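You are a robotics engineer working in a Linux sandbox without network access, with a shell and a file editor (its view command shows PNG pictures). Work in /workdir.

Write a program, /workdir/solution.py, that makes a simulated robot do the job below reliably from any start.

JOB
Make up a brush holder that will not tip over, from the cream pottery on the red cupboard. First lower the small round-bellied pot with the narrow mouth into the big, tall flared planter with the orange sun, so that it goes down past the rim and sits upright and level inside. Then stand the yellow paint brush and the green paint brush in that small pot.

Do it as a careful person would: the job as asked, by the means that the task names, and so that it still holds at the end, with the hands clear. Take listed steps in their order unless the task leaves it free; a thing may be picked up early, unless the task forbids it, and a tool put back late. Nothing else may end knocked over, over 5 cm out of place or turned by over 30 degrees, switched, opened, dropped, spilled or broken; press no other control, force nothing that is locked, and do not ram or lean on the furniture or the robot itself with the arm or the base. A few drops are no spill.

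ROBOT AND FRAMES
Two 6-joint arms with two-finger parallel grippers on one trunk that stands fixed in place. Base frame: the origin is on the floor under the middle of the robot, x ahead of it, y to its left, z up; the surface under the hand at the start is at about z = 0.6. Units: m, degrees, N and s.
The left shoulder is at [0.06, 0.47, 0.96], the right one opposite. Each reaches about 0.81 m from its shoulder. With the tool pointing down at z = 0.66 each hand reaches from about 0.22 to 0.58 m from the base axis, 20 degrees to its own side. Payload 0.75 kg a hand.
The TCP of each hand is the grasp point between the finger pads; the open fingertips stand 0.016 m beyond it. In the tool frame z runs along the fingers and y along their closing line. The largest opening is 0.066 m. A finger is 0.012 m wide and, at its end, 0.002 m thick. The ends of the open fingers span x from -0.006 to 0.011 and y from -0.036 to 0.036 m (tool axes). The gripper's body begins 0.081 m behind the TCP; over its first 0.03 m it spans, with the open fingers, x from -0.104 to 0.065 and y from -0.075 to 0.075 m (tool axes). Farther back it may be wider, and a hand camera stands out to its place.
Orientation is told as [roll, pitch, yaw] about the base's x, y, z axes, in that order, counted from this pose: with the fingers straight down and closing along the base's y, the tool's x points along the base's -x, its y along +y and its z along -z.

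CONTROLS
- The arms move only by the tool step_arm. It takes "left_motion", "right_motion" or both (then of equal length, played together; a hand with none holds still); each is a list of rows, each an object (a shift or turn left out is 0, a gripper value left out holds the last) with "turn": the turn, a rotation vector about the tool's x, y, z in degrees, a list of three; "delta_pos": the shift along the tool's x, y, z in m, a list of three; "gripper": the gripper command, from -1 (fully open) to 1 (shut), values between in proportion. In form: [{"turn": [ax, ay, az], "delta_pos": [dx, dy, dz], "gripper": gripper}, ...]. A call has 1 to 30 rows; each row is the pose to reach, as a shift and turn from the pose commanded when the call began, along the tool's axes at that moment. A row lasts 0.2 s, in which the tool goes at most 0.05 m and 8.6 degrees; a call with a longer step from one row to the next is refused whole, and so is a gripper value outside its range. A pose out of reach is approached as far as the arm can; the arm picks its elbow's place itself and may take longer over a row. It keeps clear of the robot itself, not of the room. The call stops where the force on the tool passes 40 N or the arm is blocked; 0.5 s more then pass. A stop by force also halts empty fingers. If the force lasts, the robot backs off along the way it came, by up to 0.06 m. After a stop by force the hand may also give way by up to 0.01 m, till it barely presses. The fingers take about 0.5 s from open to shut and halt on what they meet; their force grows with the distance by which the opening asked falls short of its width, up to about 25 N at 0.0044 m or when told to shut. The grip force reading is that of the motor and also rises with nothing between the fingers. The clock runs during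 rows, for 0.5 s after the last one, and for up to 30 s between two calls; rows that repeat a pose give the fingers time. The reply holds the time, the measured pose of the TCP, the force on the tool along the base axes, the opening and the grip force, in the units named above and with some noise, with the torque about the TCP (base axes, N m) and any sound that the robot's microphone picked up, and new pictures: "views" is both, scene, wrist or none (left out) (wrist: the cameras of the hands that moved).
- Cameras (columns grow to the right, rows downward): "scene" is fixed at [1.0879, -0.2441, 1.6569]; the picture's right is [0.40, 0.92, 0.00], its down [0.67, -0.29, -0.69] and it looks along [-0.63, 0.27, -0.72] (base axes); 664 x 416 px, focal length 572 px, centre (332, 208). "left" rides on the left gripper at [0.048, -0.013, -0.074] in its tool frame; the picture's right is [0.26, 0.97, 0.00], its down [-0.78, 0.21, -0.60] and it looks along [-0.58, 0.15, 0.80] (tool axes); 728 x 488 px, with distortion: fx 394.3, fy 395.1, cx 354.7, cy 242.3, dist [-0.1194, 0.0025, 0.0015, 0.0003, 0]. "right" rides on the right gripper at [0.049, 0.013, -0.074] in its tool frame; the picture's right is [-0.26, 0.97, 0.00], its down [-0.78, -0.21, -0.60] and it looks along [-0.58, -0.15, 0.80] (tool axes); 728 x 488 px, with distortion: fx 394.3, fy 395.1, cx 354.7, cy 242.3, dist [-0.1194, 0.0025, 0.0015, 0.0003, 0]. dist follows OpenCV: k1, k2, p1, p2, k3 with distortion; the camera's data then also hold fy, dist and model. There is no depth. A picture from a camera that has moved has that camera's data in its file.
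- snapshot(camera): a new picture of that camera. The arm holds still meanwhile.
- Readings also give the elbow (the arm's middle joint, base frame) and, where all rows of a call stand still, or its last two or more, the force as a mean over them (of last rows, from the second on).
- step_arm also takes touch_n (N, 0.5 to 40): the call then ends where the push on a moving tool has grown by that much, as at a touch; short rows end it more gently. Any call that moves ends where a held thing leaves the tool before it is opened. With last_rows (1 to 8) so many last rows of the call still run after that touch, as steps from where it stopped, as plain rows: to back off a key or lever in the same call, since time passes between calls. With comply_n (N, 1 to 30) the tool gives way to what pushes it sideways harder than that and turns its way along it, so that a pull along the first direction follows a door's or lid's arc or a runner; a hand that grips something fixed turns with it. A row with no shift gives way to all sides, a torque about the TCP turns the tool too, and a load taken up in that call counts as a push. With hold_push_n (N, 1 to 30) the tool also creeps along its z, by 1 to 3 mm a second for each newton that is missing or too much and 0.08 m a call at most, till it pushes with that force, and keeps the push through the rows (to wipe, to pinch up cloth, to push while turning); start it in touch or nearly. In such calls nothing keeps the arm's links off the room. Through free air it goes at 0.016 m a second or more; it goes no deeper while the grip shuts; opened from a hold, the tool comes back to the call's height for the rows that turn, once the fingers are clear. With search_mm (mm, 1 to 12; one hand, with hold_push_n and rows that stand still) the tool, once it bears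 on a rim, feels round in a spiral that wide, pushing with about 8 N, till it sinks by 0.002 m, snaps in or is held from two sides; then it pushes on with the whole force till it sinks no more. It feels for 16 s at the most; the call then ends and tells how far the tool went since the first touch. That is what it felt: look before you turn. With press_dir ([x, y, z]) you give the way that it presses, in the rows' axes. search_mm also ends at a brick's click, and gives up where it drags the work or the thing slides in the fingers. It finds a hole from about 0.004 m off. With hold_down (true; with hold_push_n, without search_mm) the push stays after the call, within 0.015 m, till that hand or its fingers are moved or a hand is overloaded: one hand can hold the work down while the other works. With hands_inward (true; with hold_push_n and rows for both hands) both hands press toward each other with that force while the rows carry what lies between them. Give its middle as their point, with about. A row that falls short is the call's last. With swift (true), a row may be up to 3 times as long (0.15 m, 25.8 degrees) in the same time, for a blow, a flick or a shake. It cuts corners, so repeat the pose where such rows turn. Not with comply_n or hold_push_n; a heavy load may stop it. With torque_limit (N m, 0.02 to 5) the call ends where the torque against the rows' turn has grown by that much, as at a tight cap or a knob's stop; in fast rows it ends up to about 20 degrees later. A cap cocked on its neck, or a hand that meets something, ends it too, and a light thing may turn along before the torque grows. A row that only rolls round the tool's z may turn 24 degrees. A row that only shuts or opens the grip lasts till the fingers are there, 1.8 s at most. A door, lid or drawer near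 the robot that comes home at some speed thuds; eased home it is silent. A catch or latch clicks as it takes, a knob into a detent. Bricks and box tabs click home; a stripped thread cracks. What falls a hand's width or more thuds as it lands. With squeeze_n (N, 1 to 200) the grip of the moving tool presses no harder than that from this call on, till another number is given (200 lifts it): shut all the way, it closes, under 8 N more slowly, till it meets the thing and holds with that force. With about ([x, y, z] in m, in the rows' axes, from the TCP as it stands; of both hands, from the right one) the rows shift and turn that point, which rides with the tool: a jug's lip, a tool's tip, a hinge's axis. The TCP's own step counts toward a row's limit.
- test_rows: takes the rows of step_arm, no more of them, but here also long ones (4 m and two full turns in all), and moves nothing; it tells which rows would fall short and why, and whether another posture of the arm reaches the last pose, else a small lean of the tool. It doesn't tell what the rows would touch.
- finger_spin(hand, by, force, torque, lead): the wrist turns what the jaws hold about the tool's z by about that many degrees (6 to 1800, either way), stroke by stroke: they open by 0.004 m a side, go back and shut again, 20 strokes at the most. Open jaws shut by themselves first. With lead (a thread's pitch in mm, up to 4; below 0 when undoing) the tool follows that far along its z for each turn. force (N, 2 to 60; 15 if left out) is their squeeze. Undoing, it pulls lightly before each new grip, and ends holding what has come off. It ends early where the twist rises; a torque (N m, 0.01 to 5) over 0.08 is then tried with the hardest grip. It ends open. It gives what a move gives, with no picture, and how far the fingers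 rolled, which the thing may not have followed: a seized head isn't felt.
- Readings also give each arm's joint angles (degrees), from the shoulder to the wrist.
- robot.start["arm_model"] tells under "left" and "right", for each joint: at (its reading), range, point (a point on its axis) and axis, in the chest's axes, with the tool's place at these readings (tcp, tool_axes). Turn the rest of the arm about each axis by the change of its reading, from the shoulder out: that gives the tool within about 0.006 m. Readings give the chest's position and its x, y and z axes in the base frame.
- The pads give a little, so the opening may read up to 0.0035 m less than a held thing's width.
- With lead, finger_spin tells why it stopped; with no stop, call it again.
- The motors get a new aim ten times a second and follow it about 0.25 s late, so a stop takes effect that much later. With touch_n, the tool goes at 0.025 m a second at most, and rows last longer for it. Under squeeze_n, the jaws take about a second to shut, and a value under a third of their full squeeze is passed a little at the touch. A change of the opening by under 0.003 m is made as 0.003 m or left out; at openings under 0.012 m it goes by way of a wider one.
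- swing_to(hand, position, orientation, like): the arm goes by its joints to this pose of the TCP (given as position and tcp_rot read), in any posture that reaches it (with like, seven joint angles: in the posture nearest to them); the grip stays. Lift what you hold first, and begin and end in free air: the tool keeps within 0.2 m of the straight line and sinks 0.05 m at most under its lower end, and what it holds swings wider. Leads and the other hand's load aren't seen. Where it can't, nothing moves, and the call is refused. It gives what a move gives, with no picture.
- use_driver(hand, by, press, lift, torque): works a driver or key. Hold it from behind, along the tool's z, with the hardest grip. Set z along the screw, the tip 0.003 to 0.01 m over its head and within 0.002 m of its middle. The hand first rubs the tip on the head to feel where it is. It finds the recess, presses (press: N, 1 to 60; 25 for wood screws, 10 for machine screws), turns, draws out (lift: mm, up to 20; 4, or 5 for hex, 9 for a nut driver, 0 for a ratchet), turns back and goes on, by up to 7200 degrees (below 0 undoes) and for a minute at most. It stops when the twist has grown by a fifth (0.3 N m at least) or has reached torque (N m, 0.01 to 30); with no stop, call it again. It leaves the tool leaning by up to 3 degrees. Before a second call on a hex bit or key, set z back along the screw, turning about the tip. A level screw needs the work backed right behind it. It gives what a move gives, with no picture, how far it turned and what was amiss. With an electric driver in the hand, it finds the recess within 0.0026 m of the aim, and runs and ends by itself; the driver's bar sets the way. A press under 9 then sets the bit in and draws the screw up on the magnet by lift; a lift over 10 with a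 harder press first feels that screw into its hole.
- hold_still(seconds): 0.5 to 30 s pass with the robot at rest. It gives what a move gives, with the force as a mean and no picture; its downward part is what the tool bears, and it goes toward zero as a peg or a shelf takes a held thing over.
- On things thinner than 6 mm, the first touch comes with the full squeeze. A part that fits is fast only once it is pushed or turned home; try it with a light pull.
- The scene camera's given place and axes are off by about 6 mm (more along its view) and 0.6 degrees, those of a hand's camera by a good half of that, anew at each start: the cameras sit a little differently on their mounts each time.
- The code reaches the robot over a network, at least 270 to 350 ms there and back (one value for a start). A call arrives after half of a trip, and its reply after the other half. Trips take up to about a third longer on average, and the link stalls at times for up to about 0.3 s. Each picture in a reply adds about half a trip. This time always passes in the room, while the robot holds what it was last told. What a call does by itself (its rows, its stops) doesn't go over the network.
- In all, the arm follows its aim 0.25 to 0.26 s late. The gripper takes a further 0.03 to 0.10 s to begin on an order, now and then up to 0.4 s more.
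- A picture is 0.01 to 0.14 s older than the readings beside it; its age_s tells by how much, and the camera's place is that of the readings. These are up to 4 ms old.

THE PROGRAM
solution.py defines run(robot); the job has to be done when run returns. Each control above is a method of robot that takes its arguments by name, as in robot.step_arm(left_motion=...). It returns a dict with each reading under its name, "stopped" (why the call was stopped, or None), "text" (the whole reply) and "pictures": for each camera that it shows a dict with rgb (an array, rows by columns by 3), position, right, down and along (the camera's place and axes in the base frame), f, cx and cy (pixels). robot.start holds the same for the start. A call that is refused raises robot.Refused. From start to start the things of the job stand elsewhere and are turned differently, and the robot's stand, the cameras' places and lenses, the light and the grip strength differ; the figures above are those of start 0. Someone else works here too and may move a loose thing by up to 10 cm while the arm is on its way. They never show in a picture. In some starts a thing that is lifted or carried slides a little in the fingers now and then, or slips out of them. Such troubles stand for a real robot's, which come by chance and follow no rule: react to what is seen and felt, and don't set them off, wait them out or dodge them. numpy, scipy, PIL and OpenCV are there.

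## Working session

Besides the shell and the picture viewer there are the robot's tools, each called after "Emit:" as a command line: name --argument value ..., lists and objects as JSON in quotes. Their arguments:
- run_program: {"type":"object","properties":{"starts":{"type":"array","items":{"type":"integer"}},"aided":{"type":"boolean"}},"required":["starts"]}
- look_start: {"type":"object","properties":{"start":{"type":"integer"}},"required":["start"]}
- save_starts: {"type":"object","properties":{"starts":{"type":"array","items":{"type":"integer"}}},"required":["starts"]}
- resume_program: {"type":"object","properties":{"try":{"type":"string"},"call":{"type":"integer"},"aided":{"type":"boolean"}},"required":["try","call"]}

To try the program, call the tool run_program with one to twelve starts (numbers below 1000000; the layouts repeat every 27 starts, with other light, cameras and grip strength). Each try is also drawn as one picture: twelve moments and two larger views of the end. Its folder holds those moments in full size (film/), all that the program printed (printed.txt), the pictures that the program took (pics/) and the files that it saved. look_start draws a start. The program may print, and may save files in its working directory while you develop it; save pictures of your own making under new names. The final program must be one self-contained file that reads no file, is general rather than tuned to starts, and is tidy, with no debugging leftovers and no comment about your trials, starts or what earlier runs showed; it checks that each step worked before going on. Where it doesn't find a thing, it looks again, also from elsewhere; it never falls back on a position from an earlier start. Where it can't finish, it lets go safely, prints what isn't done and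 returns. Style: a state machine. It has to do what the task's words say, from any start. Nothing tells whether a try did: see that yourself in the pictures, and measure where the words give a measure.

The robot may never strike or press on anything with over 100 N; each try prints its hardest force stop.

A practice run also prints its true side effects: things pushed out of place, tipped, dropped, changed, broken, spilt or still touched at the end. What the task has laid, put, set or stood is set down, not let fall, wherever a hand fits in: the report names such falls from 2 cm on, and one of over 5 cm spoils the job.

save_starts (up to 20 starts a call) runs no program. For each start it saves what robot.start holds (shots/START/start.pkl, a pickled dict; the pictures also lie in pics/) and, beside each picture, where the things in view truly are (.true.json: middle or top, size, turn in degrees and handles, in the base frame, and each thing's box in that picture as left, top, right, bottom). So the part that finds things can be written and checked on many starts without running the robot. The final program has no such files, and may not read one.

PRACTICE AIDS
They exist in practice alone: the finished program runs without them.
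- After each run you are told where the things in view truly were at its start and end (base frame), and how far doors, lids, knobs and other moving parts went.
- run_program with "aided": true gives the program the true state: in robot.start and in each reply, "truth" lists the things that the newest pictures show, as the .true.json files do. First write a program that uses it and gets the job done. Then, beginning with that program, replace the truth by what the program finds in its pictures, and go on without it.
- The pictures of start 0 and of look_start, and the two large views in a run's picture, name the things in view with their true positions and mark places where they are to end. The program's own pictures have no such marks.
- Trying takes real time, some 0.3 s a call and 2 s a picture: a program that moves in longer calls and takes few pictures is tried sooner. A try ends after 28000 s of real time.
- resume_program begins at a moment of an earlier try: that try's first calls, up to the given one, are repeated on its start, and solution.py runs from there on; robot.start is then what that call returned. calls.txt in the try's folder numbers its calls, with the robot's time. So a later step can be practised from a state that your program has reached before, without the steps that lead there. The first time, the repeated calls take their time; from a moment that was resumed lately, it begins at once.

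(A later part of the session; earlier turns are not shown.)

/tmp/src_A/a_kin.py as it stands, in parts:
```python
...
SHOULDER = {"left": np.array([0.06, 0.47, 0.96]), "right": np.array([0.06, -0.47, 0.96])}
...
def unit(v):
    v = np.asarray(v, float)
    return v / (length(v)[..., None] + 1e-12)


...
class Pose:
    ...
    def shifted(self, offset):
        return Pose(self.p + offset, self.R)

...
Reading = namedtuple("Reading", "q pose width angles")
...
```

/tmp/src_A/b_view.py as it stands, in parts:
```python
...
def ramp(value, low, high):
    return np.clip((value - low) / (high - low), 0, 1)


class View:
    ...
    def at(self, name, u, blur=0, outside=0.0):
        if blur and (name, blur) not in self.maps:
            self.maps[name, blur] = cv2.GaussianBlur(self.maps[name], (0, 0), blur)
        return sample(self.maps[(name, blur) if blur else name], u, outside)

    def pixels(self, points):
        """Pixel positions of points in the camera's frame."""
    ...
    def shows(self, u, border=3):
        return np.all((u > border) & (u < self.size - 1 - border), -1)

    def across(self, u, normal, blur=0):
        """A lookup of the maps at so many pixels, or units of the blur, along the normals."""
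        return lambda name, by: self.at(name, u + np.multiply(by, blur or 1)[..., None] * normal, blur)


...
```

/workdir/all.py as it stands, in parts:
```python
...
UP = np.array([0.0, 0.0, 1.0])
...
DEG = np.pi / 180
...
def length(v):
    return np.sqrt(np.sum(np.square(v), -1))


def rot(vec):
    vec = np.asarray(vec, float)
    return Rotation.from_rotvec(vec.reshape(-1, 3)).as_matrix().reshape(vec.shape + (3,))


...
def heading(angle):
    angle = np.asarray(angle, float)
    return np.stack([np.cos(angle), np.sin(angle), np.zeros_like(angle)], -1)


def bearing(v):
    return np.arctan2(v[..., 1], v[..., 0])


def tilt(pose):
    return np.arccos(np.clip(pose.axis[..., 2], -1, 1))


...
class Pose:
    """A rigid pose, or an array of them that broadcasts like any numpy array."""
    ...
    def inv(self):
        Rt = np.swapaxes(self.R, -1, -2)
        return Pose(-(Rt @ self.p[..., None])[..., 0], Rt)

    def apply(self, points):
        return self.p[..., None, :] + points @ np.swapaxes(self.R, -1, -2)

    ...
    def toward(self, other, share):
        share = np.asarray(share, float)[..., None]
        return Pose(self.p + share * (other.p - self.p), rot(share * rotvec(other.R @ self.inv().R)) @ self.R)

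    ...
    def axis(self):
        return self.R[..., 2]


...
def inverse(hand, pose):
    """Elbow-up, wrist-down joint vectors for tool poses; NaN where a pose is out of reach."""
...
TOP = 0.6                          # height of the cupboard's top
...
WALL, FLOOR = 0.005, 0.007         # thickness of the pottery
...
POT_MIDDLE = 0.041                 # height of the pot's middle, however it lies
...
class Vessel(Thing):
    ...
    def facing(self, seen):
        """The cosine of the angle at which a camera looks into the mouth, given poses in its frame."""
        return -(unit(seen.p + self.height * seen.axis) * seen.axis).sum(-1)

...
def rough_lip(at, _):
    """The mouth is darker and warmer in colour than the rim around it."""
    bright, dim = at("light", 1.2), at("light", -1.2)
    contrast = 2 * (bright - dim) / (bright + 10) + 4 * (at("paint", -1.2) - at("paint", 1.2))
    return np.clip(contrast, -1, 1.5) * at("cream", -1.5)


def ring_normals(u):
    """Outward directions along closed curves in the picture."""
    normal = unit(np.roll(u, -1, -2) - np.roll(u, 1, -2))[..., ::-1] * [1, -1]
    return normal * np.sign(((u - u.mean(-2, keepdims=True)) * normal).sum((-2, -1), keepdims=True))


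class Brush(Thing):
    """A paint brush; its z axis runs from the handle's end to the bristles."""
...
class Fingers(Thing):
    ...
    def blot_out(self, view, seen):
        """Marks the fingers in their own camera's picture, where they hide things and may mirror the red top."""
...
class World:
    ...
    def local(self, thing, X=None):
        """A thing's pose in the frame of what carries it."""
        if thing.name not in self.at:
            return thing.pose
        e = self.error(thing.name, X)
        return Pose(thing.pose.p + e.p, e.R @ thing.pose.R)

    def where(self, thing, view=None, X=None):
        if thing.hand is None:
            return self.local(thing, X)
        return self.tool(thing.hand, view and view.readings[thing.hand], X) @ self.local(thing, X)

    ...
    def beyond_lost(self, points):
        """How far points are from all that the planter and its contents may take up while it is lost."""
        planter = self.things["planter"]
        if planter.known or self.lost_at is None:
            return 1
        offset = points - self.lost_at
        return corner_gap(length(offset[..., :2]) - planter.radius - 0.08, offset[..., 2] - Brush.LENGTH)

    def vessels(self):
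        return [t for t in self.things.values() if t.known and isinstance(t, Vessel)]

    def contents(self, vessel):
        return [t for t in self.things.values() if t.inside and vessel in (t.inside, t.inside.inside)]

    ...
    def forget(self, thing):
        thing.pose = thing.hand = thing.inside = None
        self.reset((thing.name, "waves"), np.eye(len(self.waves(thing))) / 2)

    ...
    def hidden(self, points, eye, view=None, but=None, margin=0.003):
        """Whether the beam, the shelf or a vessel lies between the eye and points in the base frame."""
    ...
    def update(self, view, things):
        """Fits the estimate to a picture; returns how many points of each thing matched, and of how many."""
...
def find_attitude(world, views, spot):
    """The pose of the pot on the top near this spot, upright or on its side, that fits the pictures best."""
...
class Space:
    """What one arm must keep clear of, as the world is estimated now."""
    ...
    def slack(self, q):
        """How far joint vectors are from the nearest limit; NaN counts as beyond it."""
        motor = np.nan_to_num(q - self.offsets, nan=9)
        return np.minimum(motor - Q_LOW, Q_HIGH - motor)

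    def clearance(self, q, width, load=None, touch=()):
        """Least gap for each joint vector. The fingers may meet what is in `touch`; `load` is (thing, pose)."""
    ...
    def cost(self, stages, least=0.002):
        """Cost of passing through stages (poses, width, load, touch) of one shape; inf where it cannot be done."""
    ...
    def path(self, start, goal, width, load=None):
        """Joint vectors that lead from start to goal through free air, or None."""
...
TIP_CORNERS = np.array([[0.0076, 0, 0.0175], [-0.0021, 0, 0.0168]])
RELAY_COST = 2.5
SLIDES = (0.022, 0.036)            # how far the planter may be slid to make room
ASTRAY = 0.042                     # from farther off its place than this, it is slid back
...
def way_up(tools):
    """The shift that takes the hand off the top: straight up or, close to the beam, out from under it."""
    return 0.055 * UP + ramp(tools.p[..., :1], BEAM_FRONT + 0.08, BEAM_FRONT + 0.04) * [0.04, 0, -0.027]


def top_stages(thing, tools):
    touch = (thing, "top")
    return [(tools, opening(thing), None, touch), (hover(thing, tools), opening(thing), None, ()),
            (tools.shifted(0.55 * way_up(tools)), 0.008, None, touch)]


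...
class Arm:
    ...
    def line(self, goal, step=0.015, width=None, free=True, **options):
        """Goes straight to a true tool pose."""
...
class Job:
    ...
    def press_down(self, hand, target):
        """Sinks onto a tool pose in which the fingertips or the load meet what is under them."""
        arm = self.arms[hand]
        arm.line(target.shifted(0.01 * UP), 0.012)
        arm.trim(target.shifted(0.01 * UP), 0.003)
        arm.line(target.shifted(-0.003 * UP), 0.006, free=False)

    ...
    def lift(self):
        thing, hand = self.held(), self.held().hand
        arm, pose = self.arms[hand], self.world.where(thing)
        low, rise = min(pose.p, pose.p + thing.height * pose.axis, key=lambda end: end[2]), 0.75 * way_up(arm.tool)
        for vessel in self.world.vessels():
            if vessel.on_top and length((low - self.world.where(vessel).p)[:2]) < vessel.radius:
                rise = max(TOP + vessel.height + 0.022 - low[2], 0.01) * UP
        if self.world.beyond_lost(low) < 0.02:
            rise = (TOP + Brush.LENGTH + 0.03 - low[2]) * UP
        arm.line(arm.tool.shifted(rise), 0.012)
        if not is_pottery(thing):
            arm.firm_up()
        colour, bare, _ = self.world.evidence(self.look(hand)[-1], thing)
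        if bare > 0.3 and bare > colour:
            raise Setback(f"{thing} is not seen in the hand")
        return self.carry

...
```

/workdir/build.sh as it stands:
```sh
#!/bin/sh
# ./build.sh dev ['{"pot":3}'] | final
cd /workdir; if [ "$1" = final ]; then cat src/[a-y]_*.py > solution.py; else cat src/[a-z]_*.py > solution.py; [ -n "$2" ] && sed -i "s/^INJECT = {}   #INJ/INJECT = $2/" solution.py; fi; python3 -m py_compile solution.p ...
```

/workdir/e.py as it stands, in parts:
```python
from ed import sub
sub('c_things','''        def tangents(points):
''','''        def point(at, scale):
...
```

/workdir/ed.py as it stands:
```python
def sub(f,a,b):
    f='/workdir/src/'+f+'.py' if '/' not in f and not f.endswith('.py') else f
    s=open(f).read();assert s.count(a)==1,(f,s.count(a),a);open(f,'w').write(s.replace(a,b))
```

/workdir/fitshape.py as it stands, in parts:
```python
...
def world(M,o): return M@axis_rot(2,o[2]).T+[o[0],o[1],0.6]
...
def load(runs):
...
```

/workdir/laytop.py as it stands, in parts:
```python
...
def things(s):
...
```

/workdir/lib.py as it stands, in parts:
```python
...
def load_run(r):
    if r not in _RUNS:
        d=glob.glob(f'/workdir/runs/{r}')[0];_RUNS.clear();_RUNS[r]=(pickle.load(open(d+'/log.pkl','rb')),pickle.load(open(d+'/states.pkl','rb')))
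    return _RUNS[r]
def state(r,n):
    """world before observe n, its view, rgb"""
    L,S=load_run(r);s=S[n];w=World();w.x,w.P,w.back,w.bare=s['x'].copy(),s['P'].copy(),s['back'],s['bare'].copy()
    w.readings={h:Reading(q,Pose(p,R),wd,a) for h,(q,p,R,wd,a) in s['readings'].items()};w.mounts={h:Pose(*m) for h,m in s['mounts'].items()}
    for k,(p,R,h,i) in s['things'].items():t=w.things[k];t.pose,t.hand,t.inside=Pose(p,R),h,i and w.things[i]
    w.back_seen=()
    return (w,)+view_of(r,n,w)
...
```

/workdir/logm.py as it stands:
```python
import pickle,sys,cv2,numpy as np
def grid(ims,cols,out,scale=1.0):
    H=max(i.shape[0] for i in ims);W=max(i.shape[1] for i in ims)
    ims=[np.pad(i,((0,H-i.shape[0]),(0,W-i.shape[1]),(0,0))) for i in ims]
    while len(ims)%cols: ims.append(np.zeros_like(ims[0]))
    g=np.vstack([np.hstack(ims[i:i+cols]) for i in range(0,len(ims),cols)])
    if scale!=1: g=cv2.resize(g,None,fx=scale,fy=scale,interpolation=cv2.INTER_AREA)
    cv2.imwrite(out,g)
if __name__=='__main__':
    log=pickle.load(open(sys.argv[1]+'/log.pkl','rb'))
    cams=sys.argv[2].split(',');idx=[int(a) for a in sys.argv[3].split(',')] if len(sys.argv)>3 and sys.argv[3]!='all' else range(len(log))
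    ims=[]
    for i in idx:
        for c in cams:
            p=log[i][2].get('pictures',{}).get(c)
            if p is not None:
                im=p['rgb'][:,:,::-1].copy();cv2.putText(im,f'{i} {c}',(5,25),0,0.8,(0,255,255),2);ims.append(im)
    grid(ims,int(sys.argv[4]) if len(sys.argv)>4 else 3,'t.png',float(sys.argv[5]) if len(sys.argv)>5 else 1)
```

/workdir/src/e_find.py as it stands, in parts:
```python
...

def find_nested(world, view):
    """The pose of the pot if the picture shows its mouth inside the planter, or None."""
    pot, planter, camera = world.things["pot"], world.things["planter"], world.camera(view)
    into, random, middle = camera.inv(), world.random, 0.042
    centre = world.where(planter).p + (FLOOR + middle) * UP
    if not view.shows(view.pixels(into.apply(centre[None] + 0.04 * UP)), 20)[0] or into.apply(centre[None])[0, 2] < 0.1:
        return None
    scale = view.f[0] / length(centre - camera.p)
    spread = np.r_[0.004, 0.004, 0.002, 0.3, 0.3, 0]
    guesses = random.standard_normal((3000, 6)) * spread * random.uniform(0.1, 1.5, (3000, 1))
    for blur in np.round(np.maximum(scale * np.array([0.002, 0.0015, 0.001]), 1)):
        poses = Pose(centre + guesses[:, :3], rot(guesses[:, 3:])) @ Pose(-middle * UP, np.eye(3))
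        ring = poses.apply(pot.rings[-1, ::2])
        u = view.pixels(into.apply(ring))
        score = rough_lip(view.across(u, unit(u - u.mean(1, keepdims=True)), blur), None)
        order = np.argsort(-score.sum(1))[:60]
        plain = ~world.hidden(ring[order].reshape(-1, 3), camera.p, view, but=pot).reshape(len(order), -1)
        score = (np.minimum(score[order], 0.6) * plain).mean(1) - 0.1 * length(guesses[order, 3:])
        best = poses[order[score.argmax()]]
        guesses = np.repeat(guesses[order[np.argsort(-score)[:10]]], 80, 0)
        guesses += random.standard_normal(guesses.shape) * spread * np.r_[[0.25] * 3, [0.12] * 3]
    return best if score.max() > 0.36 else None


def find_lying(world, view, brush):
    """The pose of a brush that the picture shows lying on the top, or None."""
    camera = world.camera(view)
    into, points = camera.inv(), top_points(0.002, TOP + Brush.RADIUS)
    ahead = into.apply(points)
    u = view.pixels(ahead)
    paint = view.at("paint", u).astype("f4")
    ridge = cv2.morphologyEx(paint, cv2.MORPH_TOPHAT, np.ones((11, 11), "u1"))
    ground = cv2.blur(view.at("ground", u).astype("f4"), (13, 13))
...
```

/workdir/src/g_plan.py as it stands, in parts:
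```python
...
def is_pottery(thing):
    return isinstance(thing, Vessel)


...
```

```bash
cd /workdir && sed -n 36,54p src/b_view.py && cp src/e_find.py /tmp/e_find_v11.py && python3 - <<'EOF'
s=open('/workdir/src/e_find.py').read()
a=s.index('def find_nested');b=s.index('def find_lying')
new='''def fit_nested(world, view, guesses):
    """The score and the pose of the pot in the planter that fit best, from guesses of its shift and turn."""
    pot, camera, random = world.things["pot"], world.camera(view), world.random
    into, centre = camera.inv(), world.where(world.things["planter"]).p + (FLOOR + POT_MIDDLE) * UP
    for blur in np.round(np.maximum(view.f[0] / length(centre - camera.p) * np.array([0.002, 0.0015, 0.001]), 1)):
        lean = length(guesses[:, 3:])
        rise = 0.013 * ramp(lean, 5 * DEG, 40 * DEG)[:, None] * UP          # a wedged pot does not reach the floor
        poses = Pose(centre + guesses[:, :3] + rise, rot(guesses[:, 3:])) @ Pose(-POT_MIDDLE * UP, np.eye(3))
        ring = poses.apply(pot.rings[-1, ::2])
        u = view.pixels(into.apply(ring))
        score = rough_lip(view.across(u, ring_normals(u), blur), None) * (pot.facing(into @ poses) > 0.25)[:, None]
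        order = np.argsort(-score.sum(1))[:60]
        plain = ~world.hidden(ring[order].reshape(-1, 3), camera.p, view, but=pot).reshape(len(order), -1)
        score = (np.minimum(score[order], 0.6) * plain).mean(1) - PEN * np.minimum(lean[order], CAP)
        best = poses[order[score.argmax()]]
        guesses = np.repeat(guesses[order[np.argsort(-score)[:10]]], 80, 0)
        guesses += random.standard_normal(guesses.shape) * [0.001, 0.001, 0.0005, 0.036, 0.036, 0]
    return score.max(), best


def find_nested(world, view):
    """The pose of the pot, about upright or wedged, if the picture shows its mouth inside the planter; else None."""
    random, count = world.random, 3000
    ahead = world.camera(view).inv().apply(world.where(world.things["planter"]).p[None] + 0.09 * UP)
    if not view.shows(view.pixels(ahead), 20)[0] or ahead[0, 2] < 0.07:
        return None
    upright = random.standard_normal((count, 6)) * [0.004, 0.004, 0.002, 0.3, 0.3, 0] * random.uniform(0.1, 1.5, (count, 1))
    wedged = np.c_[upright[:, :3], heading(random.uniform(0, 2 * np.pi, count)) * random.uniform(0.5, 1.3, (count, 1))]
    both = [fit_nested(world, view, guesses) for guesses in (upright, wedged)]
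    DBG[:] = both
    score, pose = max(both, key=lambda pair: pair[0])
    return pose if score > 0.36 else None


PEN, CAP, DBG = 0.1, 0.7, []


'''
open('/workdir/src/e_find.py','w').write(s[:a]+new+s[b:])
old=s[a:b].replace('def find_nested','def find_nested_old')
open('/workdir/nested_old.txt','w').write(old)
EOF
cat > t_nest.py <<'EOF'
from lib import *
import lib
exec(open('nested_old.txt').read(),lib.__dict__)
data=pickle.load(open('nest.pkl','rb'))
def rl2(at,_):
    bright, dim = at("light", 1.2), at("light", -1.2)
    return np.clip(2 * (bright - dim) / (bright + 10) + 4 * (at("paint", -1.2) - at("paint", 1.2)),-1,1.5)*np.maximum(at("cream",-1.5),ramp(at("paint",-1.5),.1,.2)*at("cream",1.5)*(1-at("red",-1.5)))
rl1=lib.rough_lip
res=[]
for r,n,kind,t in data[int(sys.argv[1])::2]:
    w,v,im=state(r,n);pot=w.things['pot'];pla=w.things['planter']
    for b in w.contents(pla): w.forget(b)
    w.forget(pot);w.update(v,[pla]);o={}
    lib.rough_lip=rl1;p=lib.find_nested_old(w,v);o['old']=p and (1,tilt(p)/DEG,bearing(p.axis)/DEG)
    for name,f in (('rl1',rl1),('rl2',rl2)):
        lib.rough_lip=f;lib.DBG[:]=[];p=lib.find_nested(w,v);o[name]=p and (max(d[0] for d in lib.DBG),tilt(p)/DEG,bearing(p.axis)/DEG);o[name+'s']=[(d[0],tilt(d[1])/DEG) for d in lib.DBG]
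    res.append((r,n,kind,t or 0,v.camera,o))
pickle.dump(res,open(f'nest_res{sys.argv[1]}.pkl','wb'))
EOF
cat > t_nest_sum.py <<'EOF'
import pickle,numpy as np
np.set_printoptions(suppress=True,linewidth=200,precision=2)
R=pickle.load(open('nest_res0.pkl','rb'))+pickle.load(open('nest_res1.pkl','rb'))
for cam in('scene','hand'):
  for k,t in sorted({(r[2],r[3]) for r in R}):
    X=[r for r in R if r[2]==k and r[3]==t and (r[4]=='scene')==(cam=='scene')]
    if not X: continue
    s=f"{cam} {k} {t} n={len(X)}"
    for m in [m for m in X[0][5] if not m.endswith('s')]:
        f=[r[5][m] for r in X if r[5][m]];good=sum(abs(a[1]-t)<14 for a in f)
        s+=f" | {m} good {good} bad {len(f)-good}"+(f" med {np.median([a[1] for a in f]):.0f}" if f else "")
    print(s)
EOF
export OMP_NUM_THREADS=1 OPENBLAS_NUM_THREADS=1; (python3 t_nest.py 0 & python3 t_nest.py 1; wait); python3 t_nest_sum.py
```

```text
        paint, greenness = np.clip((G - B) / (peak + 12), 0, 1), ramp(G / (R + 1), 1.0, 1.2)
        vivid = paint / 2 + np.log1p(np.maximum(G - B, 0) / 8) / 6
        red = (R > 28) & (R > 1.8 * G) & (R > 1.6 * B) & (G - B < 0.12 * R)
        self.maps = {
            "light": G,
            "shade": np.sqrt(peak),
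            "dark": peak < 32,
            "red": red,
            "bare": red,
            "glow": (R - G) / np.percentile(np.r_[(R - G)[red], 100], 70),
            "ground": red | (G > 70) & (paint < 0.08),
            "cream": (G > 35) & (G > 0.28 * R) & (G - B > 0.03 * G) & (G < 1.15 * R),
            "blue": (B > 30) & (B > 1.6 * R) & (B > G),
            "paint": paint,
            "vivid": vivid,
            "yellow": vivid * (1 - greenness),
            "green": vivid * greenness,
        }
        self.maps = {name: image.astype("f4") for name, image in self.maps.items()}
scene empty 0 n=97 | old good 0 bad 0 | rl1 good 0 bad 0 | rl2 good 0 bad 0
scene tilt 0 n=2 | old good 1 bad 0 med 5 | rl1 good 1 bad 0 med 5 | rl2 good 1 bad 0 med 4
scene tilt 26 n=4 | old good 2 bad 0 med 39 | rl1 good 1 bad 0 med 35 | rl2 good 2 bad 0 med 36
scene tilt 29 n=4 | old good 1 bad 0 med 36 | rl1 good 1 bad 0 med 35 | rl2 good 1 bad 1 med 40
scene tilt 52 n=4 | old good 1 bad 0 med 50 | rl1 good 2 bad 0 med 54 | rl2 good 2 bad 1 med 55
scene tilt 53 n=23 | old good 5 bad 0 med 51 | rl1 good 17 bad 0 med 53 | rl2 good 19 bad 0 med 55
scene tilt 58 n=23 | old good 14 bad 0 med 52 | rl1 good 15 bad 0 med 54 | rl2 good 14 bad 0 med 56
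scene up 0 n=121 | old good 73 bad 10 med 7 | rl1 good 76 bad 9 med 6 | rl2 good 88 bad 7 med 7
hand empty 0 n=22 | old good 0 bad 0 | rl1 good 0 bad 0 | rl2 good 0 bad 0
hand tilt 0 n=2 | old good 2 bad 0 med 8 | rl1 good 2 bad 0 med 7 | rl2 good 2 bad 0 med 2
hand tilt 26 n=4 | old good 1 bad 0 med 26 | rl1 good 3 bad 0 med 27 | rl2 good 2 bad 1 med 33
hand tilt 29 n=6 | old good 4 bad 0 med 32 | rl1 good 5 bad 0 med 30 | rl2 good 3 bad 2 med 42
hand tilt 52 n=4 | old good 0 bad 0 | rl1 good 1 bad 0 med 43 | rl2 good 4 bad 0 med 52
hand tilt 53 n=22 | old good 0 bad 0 | rl1 good 3 bad 0 med 42 | rl2 good 14 bad 0 med 44
hand tilt 58 n=17 | old good 0 bad 0 | rl1 good 4 bad 0 med 49 | rl2 good 14 bad 0 med 50
hand up 0 n=101 | old good 55 bad 1 med 4 | rl1 good 53 bad 3 med 6 | rl2 good 55 bad 1 med 5
```

```bash
cd /workdir && cat t_tip.py | head -30; cat t_tip2.py | head -30
```

```text
from lib import *
D=pickle.load(open('tip.pkl','rb'));rng=np.random.default_rng(1);last=None;line=''
for r,n,cam,c,tl,ax in D:
    w,v,im=state(r,n)
    if w.back is None: continue
    if 'left' not in w.mounts or 'right' not in w.mounts: continue
    if cam!='scene':
        f=w.fingers[cam];f.blot_out(v,w.camera(v).inv()@w.where(f,v))
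    a=w.camera(v).inv().apply(c[None])[0];u=v.pixels(a)
    key=(r,tl>30,round(c[0],2))
    if key!=last: print(line);line='%s t%d: '%(r[-2:],tl);last=key
    t0=time.time();s,P=find_attitude(w,[v],c+rng.standard_normal(3)*.008);dt=time.time()-t0
    m=P.p+POT_MIDDLE*P.axis;e=np.degrees(np.arccos(np.clip(P.axis@ax,-1,1)))
    line+='%s%d[%.2f %dmm %d°] '%(cam[0],n,s,1e3*length((m-c)[:2]),e) if e>20 or s<.3 else '%s '%('.' if e<10 else ',')
print(line,dt)
from lib import *
for r,n,c,hd in [('012_start27',12,(.488,.065),-53),('012_start28',12,(.483,.152),-47),('012_start29',16,(.504,.132),-16),('012_start30',12,(.241,-.123),-127),('012_start31',12,(.537,.116),7),('012_start32',21,(.306,-.022),129)]:
    w,v,im=state(r,n);pot=w.things['pot'];out=[];t0=time.time()
    for d in range(0,360,45):
        w.put(pot,fallen(np.array(c),np.radians(hd+d),70*DEG),[0]*3,[0]*3)
        p=choose_plan(w,pot);q=choose_push(w);out.append('-' if p is None else '%s%s%.1f(%s)'%(p.hand[0],'P' if p.push else 'r' if p.relay else 'd',p.cost,q and round(q.cost,1)))
    print(r,*out,round(time.time()-t0))
```

```bash
cd /workdir && cat > t_tip3.py <<'EOF'
from lib import *
import lib
def rl2(at,_):
    bright, dim = at("light", 1.2), at("light", -1.2)
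    return np.clip(2 * (bright - dim) / (bright + 10) + 4 * (at("paint", -1.2) - at("paint", 1.2)),-1,1.5)*np.maximum(at("cream",-1.5),ramp(at("paint",-1.5),.1,.2)*at("cream",1.5)*(1-at("red",-1.5)))
if sys.argv[1]=='2': lib.rough_lip=rl2
D=pickle.load(open('tip.pkl','rb'));rng=np.random.default_rng(1);E=[]
for r,n,cam,c,tl,ax in D:
    w,v,im=state(r,n)
    if w.back is None or len(w.mounts)<2: continue
    if cam!='scene':
        f=w.fingers[cam];f.blot_out(v,w.camera(v).inv()@w.where(f,v))
    s,P=find_attitude(w,[v],c+rng.standard_normal(3)*.008)
    E.append((cam=='scene',tl>30,s,np.degrees(np.arccos(np.clip(P.axis@ax,-1,1)))))
E=np.array(E)
for sc in (0,1):
    for tp in (0,1):
        X=E[(E[:,0]==sc)&(E[:,1]==tp)];print(sys.argv[1],'scene' if sc else 'hand','tipped' if tp else 'upright',len(X),'ok<20deg',(X[:,3]<20).sum(),'median score %.2f'%np.median(X[:,2]) if len(X) else '')
EOF
export OMP_NUM_THREADS=1 OPENBLAS_NUM_THREADS=1; time (python3 t_tip3.py 1 > u1.txt & python3 t_tip3.py 2 > u2.txt; wait); cat u1.txt u2.txt
```

```text
1 hand upright 24 ok<20deg 23 median score 0.46
1 hand tipped 94 ok<20deg 51 median score 0.24
1 scene upright 23 ok<20deg 23 median score 0.91
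1 scene tipped 98 ok<20deg 86 median score 0.48
2 hand upright 24 ok<20deg 24 median score 0.52
2 hand tipped 94 ok<20deg 53 median score 0.24
2 scene upright 23 ok<20deg 23 median score 0.97
2 scene tipped 98 ok<20deg 90 median score 0.59
real	0m36.068s
user	1m7.499s
sys	0m2.508s
```

```bash
cd /workdir && cat > /tmp/p4.py <<'EOF'
from ed import sub
sub('c_things', '''    """The mouth is darker and warmer in colour than the rim around it."""
''', '''    """The mouth is darker and warmer in colour than the rim around it; in deep shadow it is brown."""
''')
sub('c_things', '''    return np.clip(contrast, -1, 1.5) * at("cream", -1.5)
''', '''    brown = ramp(at("paint", -1.5), 0.1, 0.2) * (1 - at("red", -1.5)) * at("cream", 1.5)
    return np.clip(contrast, -1, 1.5) * np.maximum(at("cream", -1.5), brown)
''')
sub('e_find', '''PEN * np.minimum(lean[order], CAP)''', '''0.1 * np.minimum(lean[order], 0.7)''')
sub('e_find', '''    upright = random.standard_normal((count, 6)) * [0.004, 0.004, 0.002, 0.3, 0.3, 0] * random.uniform(0.1, 1.5, (count, 1))
    wedged = np.c_[upright[:, :3], heading(random.uniform(0, 2 * np.pi, count)) * random.uniform(0.5, 1.3, (count, 1))]
    both = [fit_nested(world, view, guesses) for guesses in (upright, wedged)]
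    DBG[:] = both
    score, pose = max(both, key=lambda pair: pair[0])
    return pose if score > 0.36 else None


PEN, CAP, DBG = 0.1, 0.7, []
''', '''    upright = random.normal(0, [0.004, 0.004, 0.002, 0.3, 0.3, 0], (count, 6)) * random.uniform(0.1, 1.5, (count, 1))
    wedged = np.c_[upright[:, :3], heading(random.uniform(0, 2 * np.pi, count)) * random.uniform(0.5, 1.3, (count, 1))]
    score, pose = max((fit_nested(world, view, guesses) for guesses in (upright, wedged)), key=lambda pair: pair[0])
    return pose if score > 0.36 else None
''')
sub('g_plan', '''def top_stages(thing, tools):''', '''def lift_stages(world, thing):
    """Shifts that take a held thing up and clear; from the edge of reach it is drawn in on the way."""
    hand, pose, tool = thing.hand, world.where(thing), world.tool(thing.hand)
    low = min(pose.p, pose.p + thing.height * pose.axis, key=lambda end: end[2])
    if world.beyond_lost(low) < 0.02:
        return [(TOP + Brush.LENGTH + 0.03 - low[2]) * UP]
    for vessel in world.vessels():
        if vessel.on_top and length((low - world.where(vessel).p)[:2]) < vessel.radius:
            return [max(TOP + vessel.height + 0.022 - low[2], 0.01) * UP]
    rise, inward = 0.75 * way_up(tool), (SHOULDER[hand] - tool.p) * [1, 1, 0]
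    drawn = rise + 0.04 * unit(inward)
    stages = [(tool[None].shifted(share * drawn), 0.008, (thing, world.local(thing)), ()) for share in (0.6, 1)]
    if length(inward) > EDGE_OF_REACH and np.isfinite(Space(world, hand).cost(stages, 0.008)[0]):
        return [0.25 * rise, drawn]
    return [rise]


def top_stages(thing, tools):''')
sub('g_plan', '''RELAY_COST = 2.5
''', '''EDGE_OF_REACH = 0.565              # level distance from the shoulder at which the top is hard to reach
RELAY_COST = 2.5
''')
sub('i_job', '''        arm, pose = self.arms[hand], self.world.where(thing)
        low, rise = min(pose.p, pose.p + thing.height * pose.axis, key=lambda end: end[2]), 0.75 * way_up(arm.tool)
        for vessel in self.world.vessels():
            if vessel.on_top and length((low - self.world.where(vessel).p)[:2]) < vessel.radius:
                rise = max(TOP + vessel.height + 0.022 - low[2], 0.01) * UP
        if self.world.beyond_lost(low) < 0.02:
            rise = (TOP + Brush.LENGTH + 0.03 - low[2]) * UP
        arm.line(arm.tool.shifted(rise), 0.012)
''', '''        arm, start = self.arms[hand], self.arms[hand].tool
        for shift in lift_stages(self.world, thing):
            arm.line(start.shifted(shift), 0.012)
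''')
EOF
PYTHONPATH=. python3 /tmp/p4.py && sed -n 1,80p src/a_kin.py | grep -n "class Pose" -A42 | head -60; cat > t_lift.py <<'EOF'
from lib import *
import os,re
for d in sorted(glob.glob('runs/044_*')+glob.glob('runs/055_*')+glob.glob('runs/041_*')+glob.glob('runs/062_*')):
    r=os.path.basename(d);L,S=load_run(r);o=[];prev=None
    for n,s in enumerate(S):
        h=next(((k,t[2]) for k,t in s['things'].items() if t[2]),None)
        if h and prev is None and n:
            w,v,im=state(r,n);t=w.things[h[0]];q,p,R,wd,a=S[n-1]['readings'][h[1]];w.readings[h[1]]=Reading(q,Pose(p,R),wd,a)
            dist=length((SHOULDER[h[1]]-w.tool(h[1]).p)[:2]);st=lift_stages(w,t)
            if dist>.54: o.append('%s %.3f %s'%(h[0][:3],dist,'IN' if len(st)>1 else '-'))
        prev=h
    if o: print(r,int(r.split('start')[1])%27,*o,sep=' | ')
EOF
python3 t_lift.py
```

```text
041_start371 | 20 | pot 0.610 IN | gre 0.556 -
041_start386 | 8 | pot 0.584 - | gre 0.604 - | gre 0.548 -
041_start440 | 8 | pot 0.601 - | gre 0.603 - | gre 0.546 -
041_start467 | 8 | pot 0.577 IN | gre 0.600 - | gre 0.549 -
041_start479 | 20 | pot 0.622 IN | gre 0.544 -
041_start494 | 8 | pot 0.623 IN | pot 0.547 - | gre 0.601 - | gre 0.549 -
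041_start521 | 8 | pot 0.638 IN | pot 0.571 IN | gre 0.600 - | gre 0.547 -
041_start548 | 8 | pot 0.635 IN | pot 0.593 IN | gre 0.596 IN | gre 0.555 -
041_start575 | 8 | pot 0.579 IN | gre 0.598 IN
041_start602 | 8 | pot 0.582 IN | pot 0.574 IN | gre 0.600 IN | gre 0.554 -
044_start442 | 10 | pot 0.619 IN | gre 0.548 -
044_start443 | 11 | pot 0.586 IN
044_start444 | 12 | pot 0.608 -
044_start445 | 13 | yel 0.561 -
044_start446 | 14 | pot 0.579 -
044_start447 | 15 | pot 0.610 - | gre 0.564 -
044_start448 | 16 | pot 0.571 - | gre 0.546 -
044_start449 | 17 | gre 0.541 -
044_start450 | 18 | gre 0.541 -
044_start451 | 19 | pot 0.570 - | yel 0.572 IN
044_start452 | 20 | pot 0.640 IN
055_start474 | 15 | pot 0.619 IN | gre 0.566 IN
055_start525 | 12 | pot 0.621 -
055_start614 | 20 | pot 0.592 IN | gre 0.541 -
055_start620 | 26 | pot 0.576 - | pot 0.588 IN | gre 0.560 - | gre 0.542 -
055_start621 | 0 | pot 0.567 - | gre 0.547 -
055_start633 | 12 | pot 0.574 IN | pot 0.605 - | gre 0.557 -
055_start636 | 15 | pot 0.618 IN | gre 0.566 IN
055_start702 | 0 | pot 0.571 - | gre 0.552 -
062_start710 | 8 | pot 0.604 -
```

```bash
cd /workdir && cat > t_lift.py <<'EOF'
from lib import *
import os,re
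np.set_printoptions(precision=0)
for d in sorted(glob.glob('runs/044_*')+glob.glob('runs/055_*')+glob.glob('runs/041_*')+glob.glob('runs/062_*')):
    r=os.path.basename(d);L,S=load_run(r);o=[];prev=None
    for n,s in enumerate(S):
        h=next(((k,t[2]) for k,t in s['things'].items() if t[2]),None)
        if h and prev is None and n and h[0]!='pot':
            w,v,im=state(r,n);t=w.things[h[0]];q,p,R,wd,a=S[n-1]['readings'][h[1]];w.readings[h[1]]=Reading(q,Pose(p,R),wd,a)
            T=w.tool(h[1]);inw=(SHOULDER[h[1]]-T.p)*[1,1,0];dist=length(inw);st=lift_stages(w,t);sp=Space(w,h[1])
            rise=.75*way_up(T);q=inverse(h[1],T.shifted(np.array([.6*rise,rise,.6*(rise+.04*unit(inw)),rise+.04*unit(inw)])))
            if dist>.56: o.append('%s %.3f %s %s slack %s'%(h[0][:3],dist,'IN' if len(st)>1 else '-',1e3*sp.clearance(q,.008,(t,w.local(t))),sp.slack(q[2:]).min(0)/DEG))
        prev=h
    if o: print(r,int(r.split('start')[1])%27,*o,sep=' | ')
EOF
python3 t_lift.py
```

```text
041_start386 | 8 | gre 0.604 - [24. 38. 15. 30.] slack [129.   8.  51. 144.  -0.  78.]
041_start440 | 8 | gre 0.603 - [24. 37. 15. 30.] slack [129.   8.  51. 143.  -0.  77.]
041_start467 | 8 | gre 0.600 - [26. 39. 15. 30.] slack [129.   8.  51. 143.  -1.  78.]
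041_start494 | 8 | gre 0.601 - [24. 37. 15. 30.] slack [129.   8.  51. 145.  -1.  79.]
041_start521 | 8 | gre 0.600 - [26. 38. 15. 29.] slack [130.   8.  51. 145.  -1.  79.]
041_start548 | 8 | gre 0.596 IN [18. 32. 11. 28.] slack [131.   8.  54.  92.   1.  13.]
041_start575 | 8 | gre 0.598 IN [25. 38. 17. 32.] slack [131.   8.  50. 108.   5.  30.]
041_start602 | 8 | gre 0.600 IN [25. 39. 16. 31.] slack [131.   8.  50. 110.   4.  31.]
044_start445 | 13 | yel 0.561 - [24. 39. 24. 23.] slack [ 84.   9.  50. 135.  15. 129.]
044_start447 | 15 | gre 0.564 - [26. 43. 26. 41.] slack [125.   9.  52. 109.  11.  38.]
044_start451 | 19 | yel 0.572 IN [24. 40. 24. 40.] slack [ 94.   8.  47. 136.  13. 138.]
055_start474 | 15 | gre 0.566 IN [26. 43. 26. 43.] slack [124.   9.  52. 110.  10.  40.]
055_start636 | 15 | gre 0.566 IN [26. 43. 26. 37.] slack [120.  10.  53. 134.   5.  65.]
```

```bash
cd /workdir && python3 - <<'EOF'
s=open('/workdir/src/g_plan.py').read()
a=s.index('def lift_stages');b=s.index('def top_stages')
new='''def lift_stages(world, thing):
    """Tool poses that take a held thing up and clear; a brush at the edge of reach is drawn in on the way."""
    hand, pose, tool = thing.hand, world.where(thing), world.tool(thing.hand)
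    low = min(pose.p, pose.p + thing.height * pose.axis, key=lambda end: end[2])
    if world.beyond_lost(low) < 0.02:
        return [tool.shifted((TOP + Brush.LENGTH + 0.03 - low[2]) * UP)]
    for vessel in world.vessels():
        if vessel.on_top and length((low - world.where(vessel).p)[:2]) < vessel.radius:
            return [tool.shifted(max(TOP + vessel.height + 0.022 - low[2], 0.01) * UP)]
    rise, inward = 0.75 * way_up(tool), (SHOULDER[hand] - tool.p) * [1, 1, 0]
    if length(inward) > EDGE_OF_REACH and not is_pottery(thing):
        eased = tool.shifted(0.25 * rise)
        drawn = Pose(tool.p + rise + 0.04 * unit(inward), rot(8 * DEG * np.cross(unit(inward), UP)) @ tool.R)
        way = eased.toward(drawn, np.array([0.5, 1]))
        if np.isfinite(Space(world, hand).cost([(way, 0.008, (thing, world.local(thing)), ())], 0.006)).all():
            return [eased, drawn]
    return [tool.shifted(rise)]


'''
open('/workdir/src/g_plan.py','w').write(s[:a]+new+s[b:])
from ed import sub
sub('g_plan','EDGE_OF_REACH = 0.565 ','EDGE_OF_REACH = 0.575 ')
sub('i_job','''        arm, start = self.arms[hand], self.arms[hand].tool
        for shift in lift_stages(self.world, thing):
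            arm.line(start.shifted(shift), 0.012)
''','''        arm = self.arms[hand]
        for stage in lift_stages(self.world, thing):
            arm.line(stage, 0.012)
''')
EOF
python3 t_lift.py | cut -c1-45; ./build.sh dev '{"miss":1,"stop":1}'
```

```text
041_start386 | 8 | gre 0.604 IN [24. 38. 15. 
041_start440 | 8 | gre 0.603 IN [24. 37. 15. 
041_start467 | 8 | gre 0.600 IN [26. 39. 15. 
041_start494 | 8 | gre 0.601 IN [24. 37. 15. 
041_start521 | 8 | gre 0.600 IN [26. 38. 15. 
041_start548 | 8 | gre 0.596 IN [18. 32. 11. 
041_start575 | 8 | gre 0.598 IN [25. 38. 17. 
041_start602 | 8 | gre 0.600 IN [25. 39. 16. 
044_start445 | 13 | yel 0.561 - [24. 39. 24. 
044_start447 | 15 | gre 0.564 - [26. 43. 26. 
044_start451 | 19 | yel 0.572 - [24. 40. 24. 
055_start474 | 15 | gre 0.566 - [26. 43. 26. 
055_start636 | 15 | gre 0.566 - [26. 43. 26. 
2706 solution.py
```

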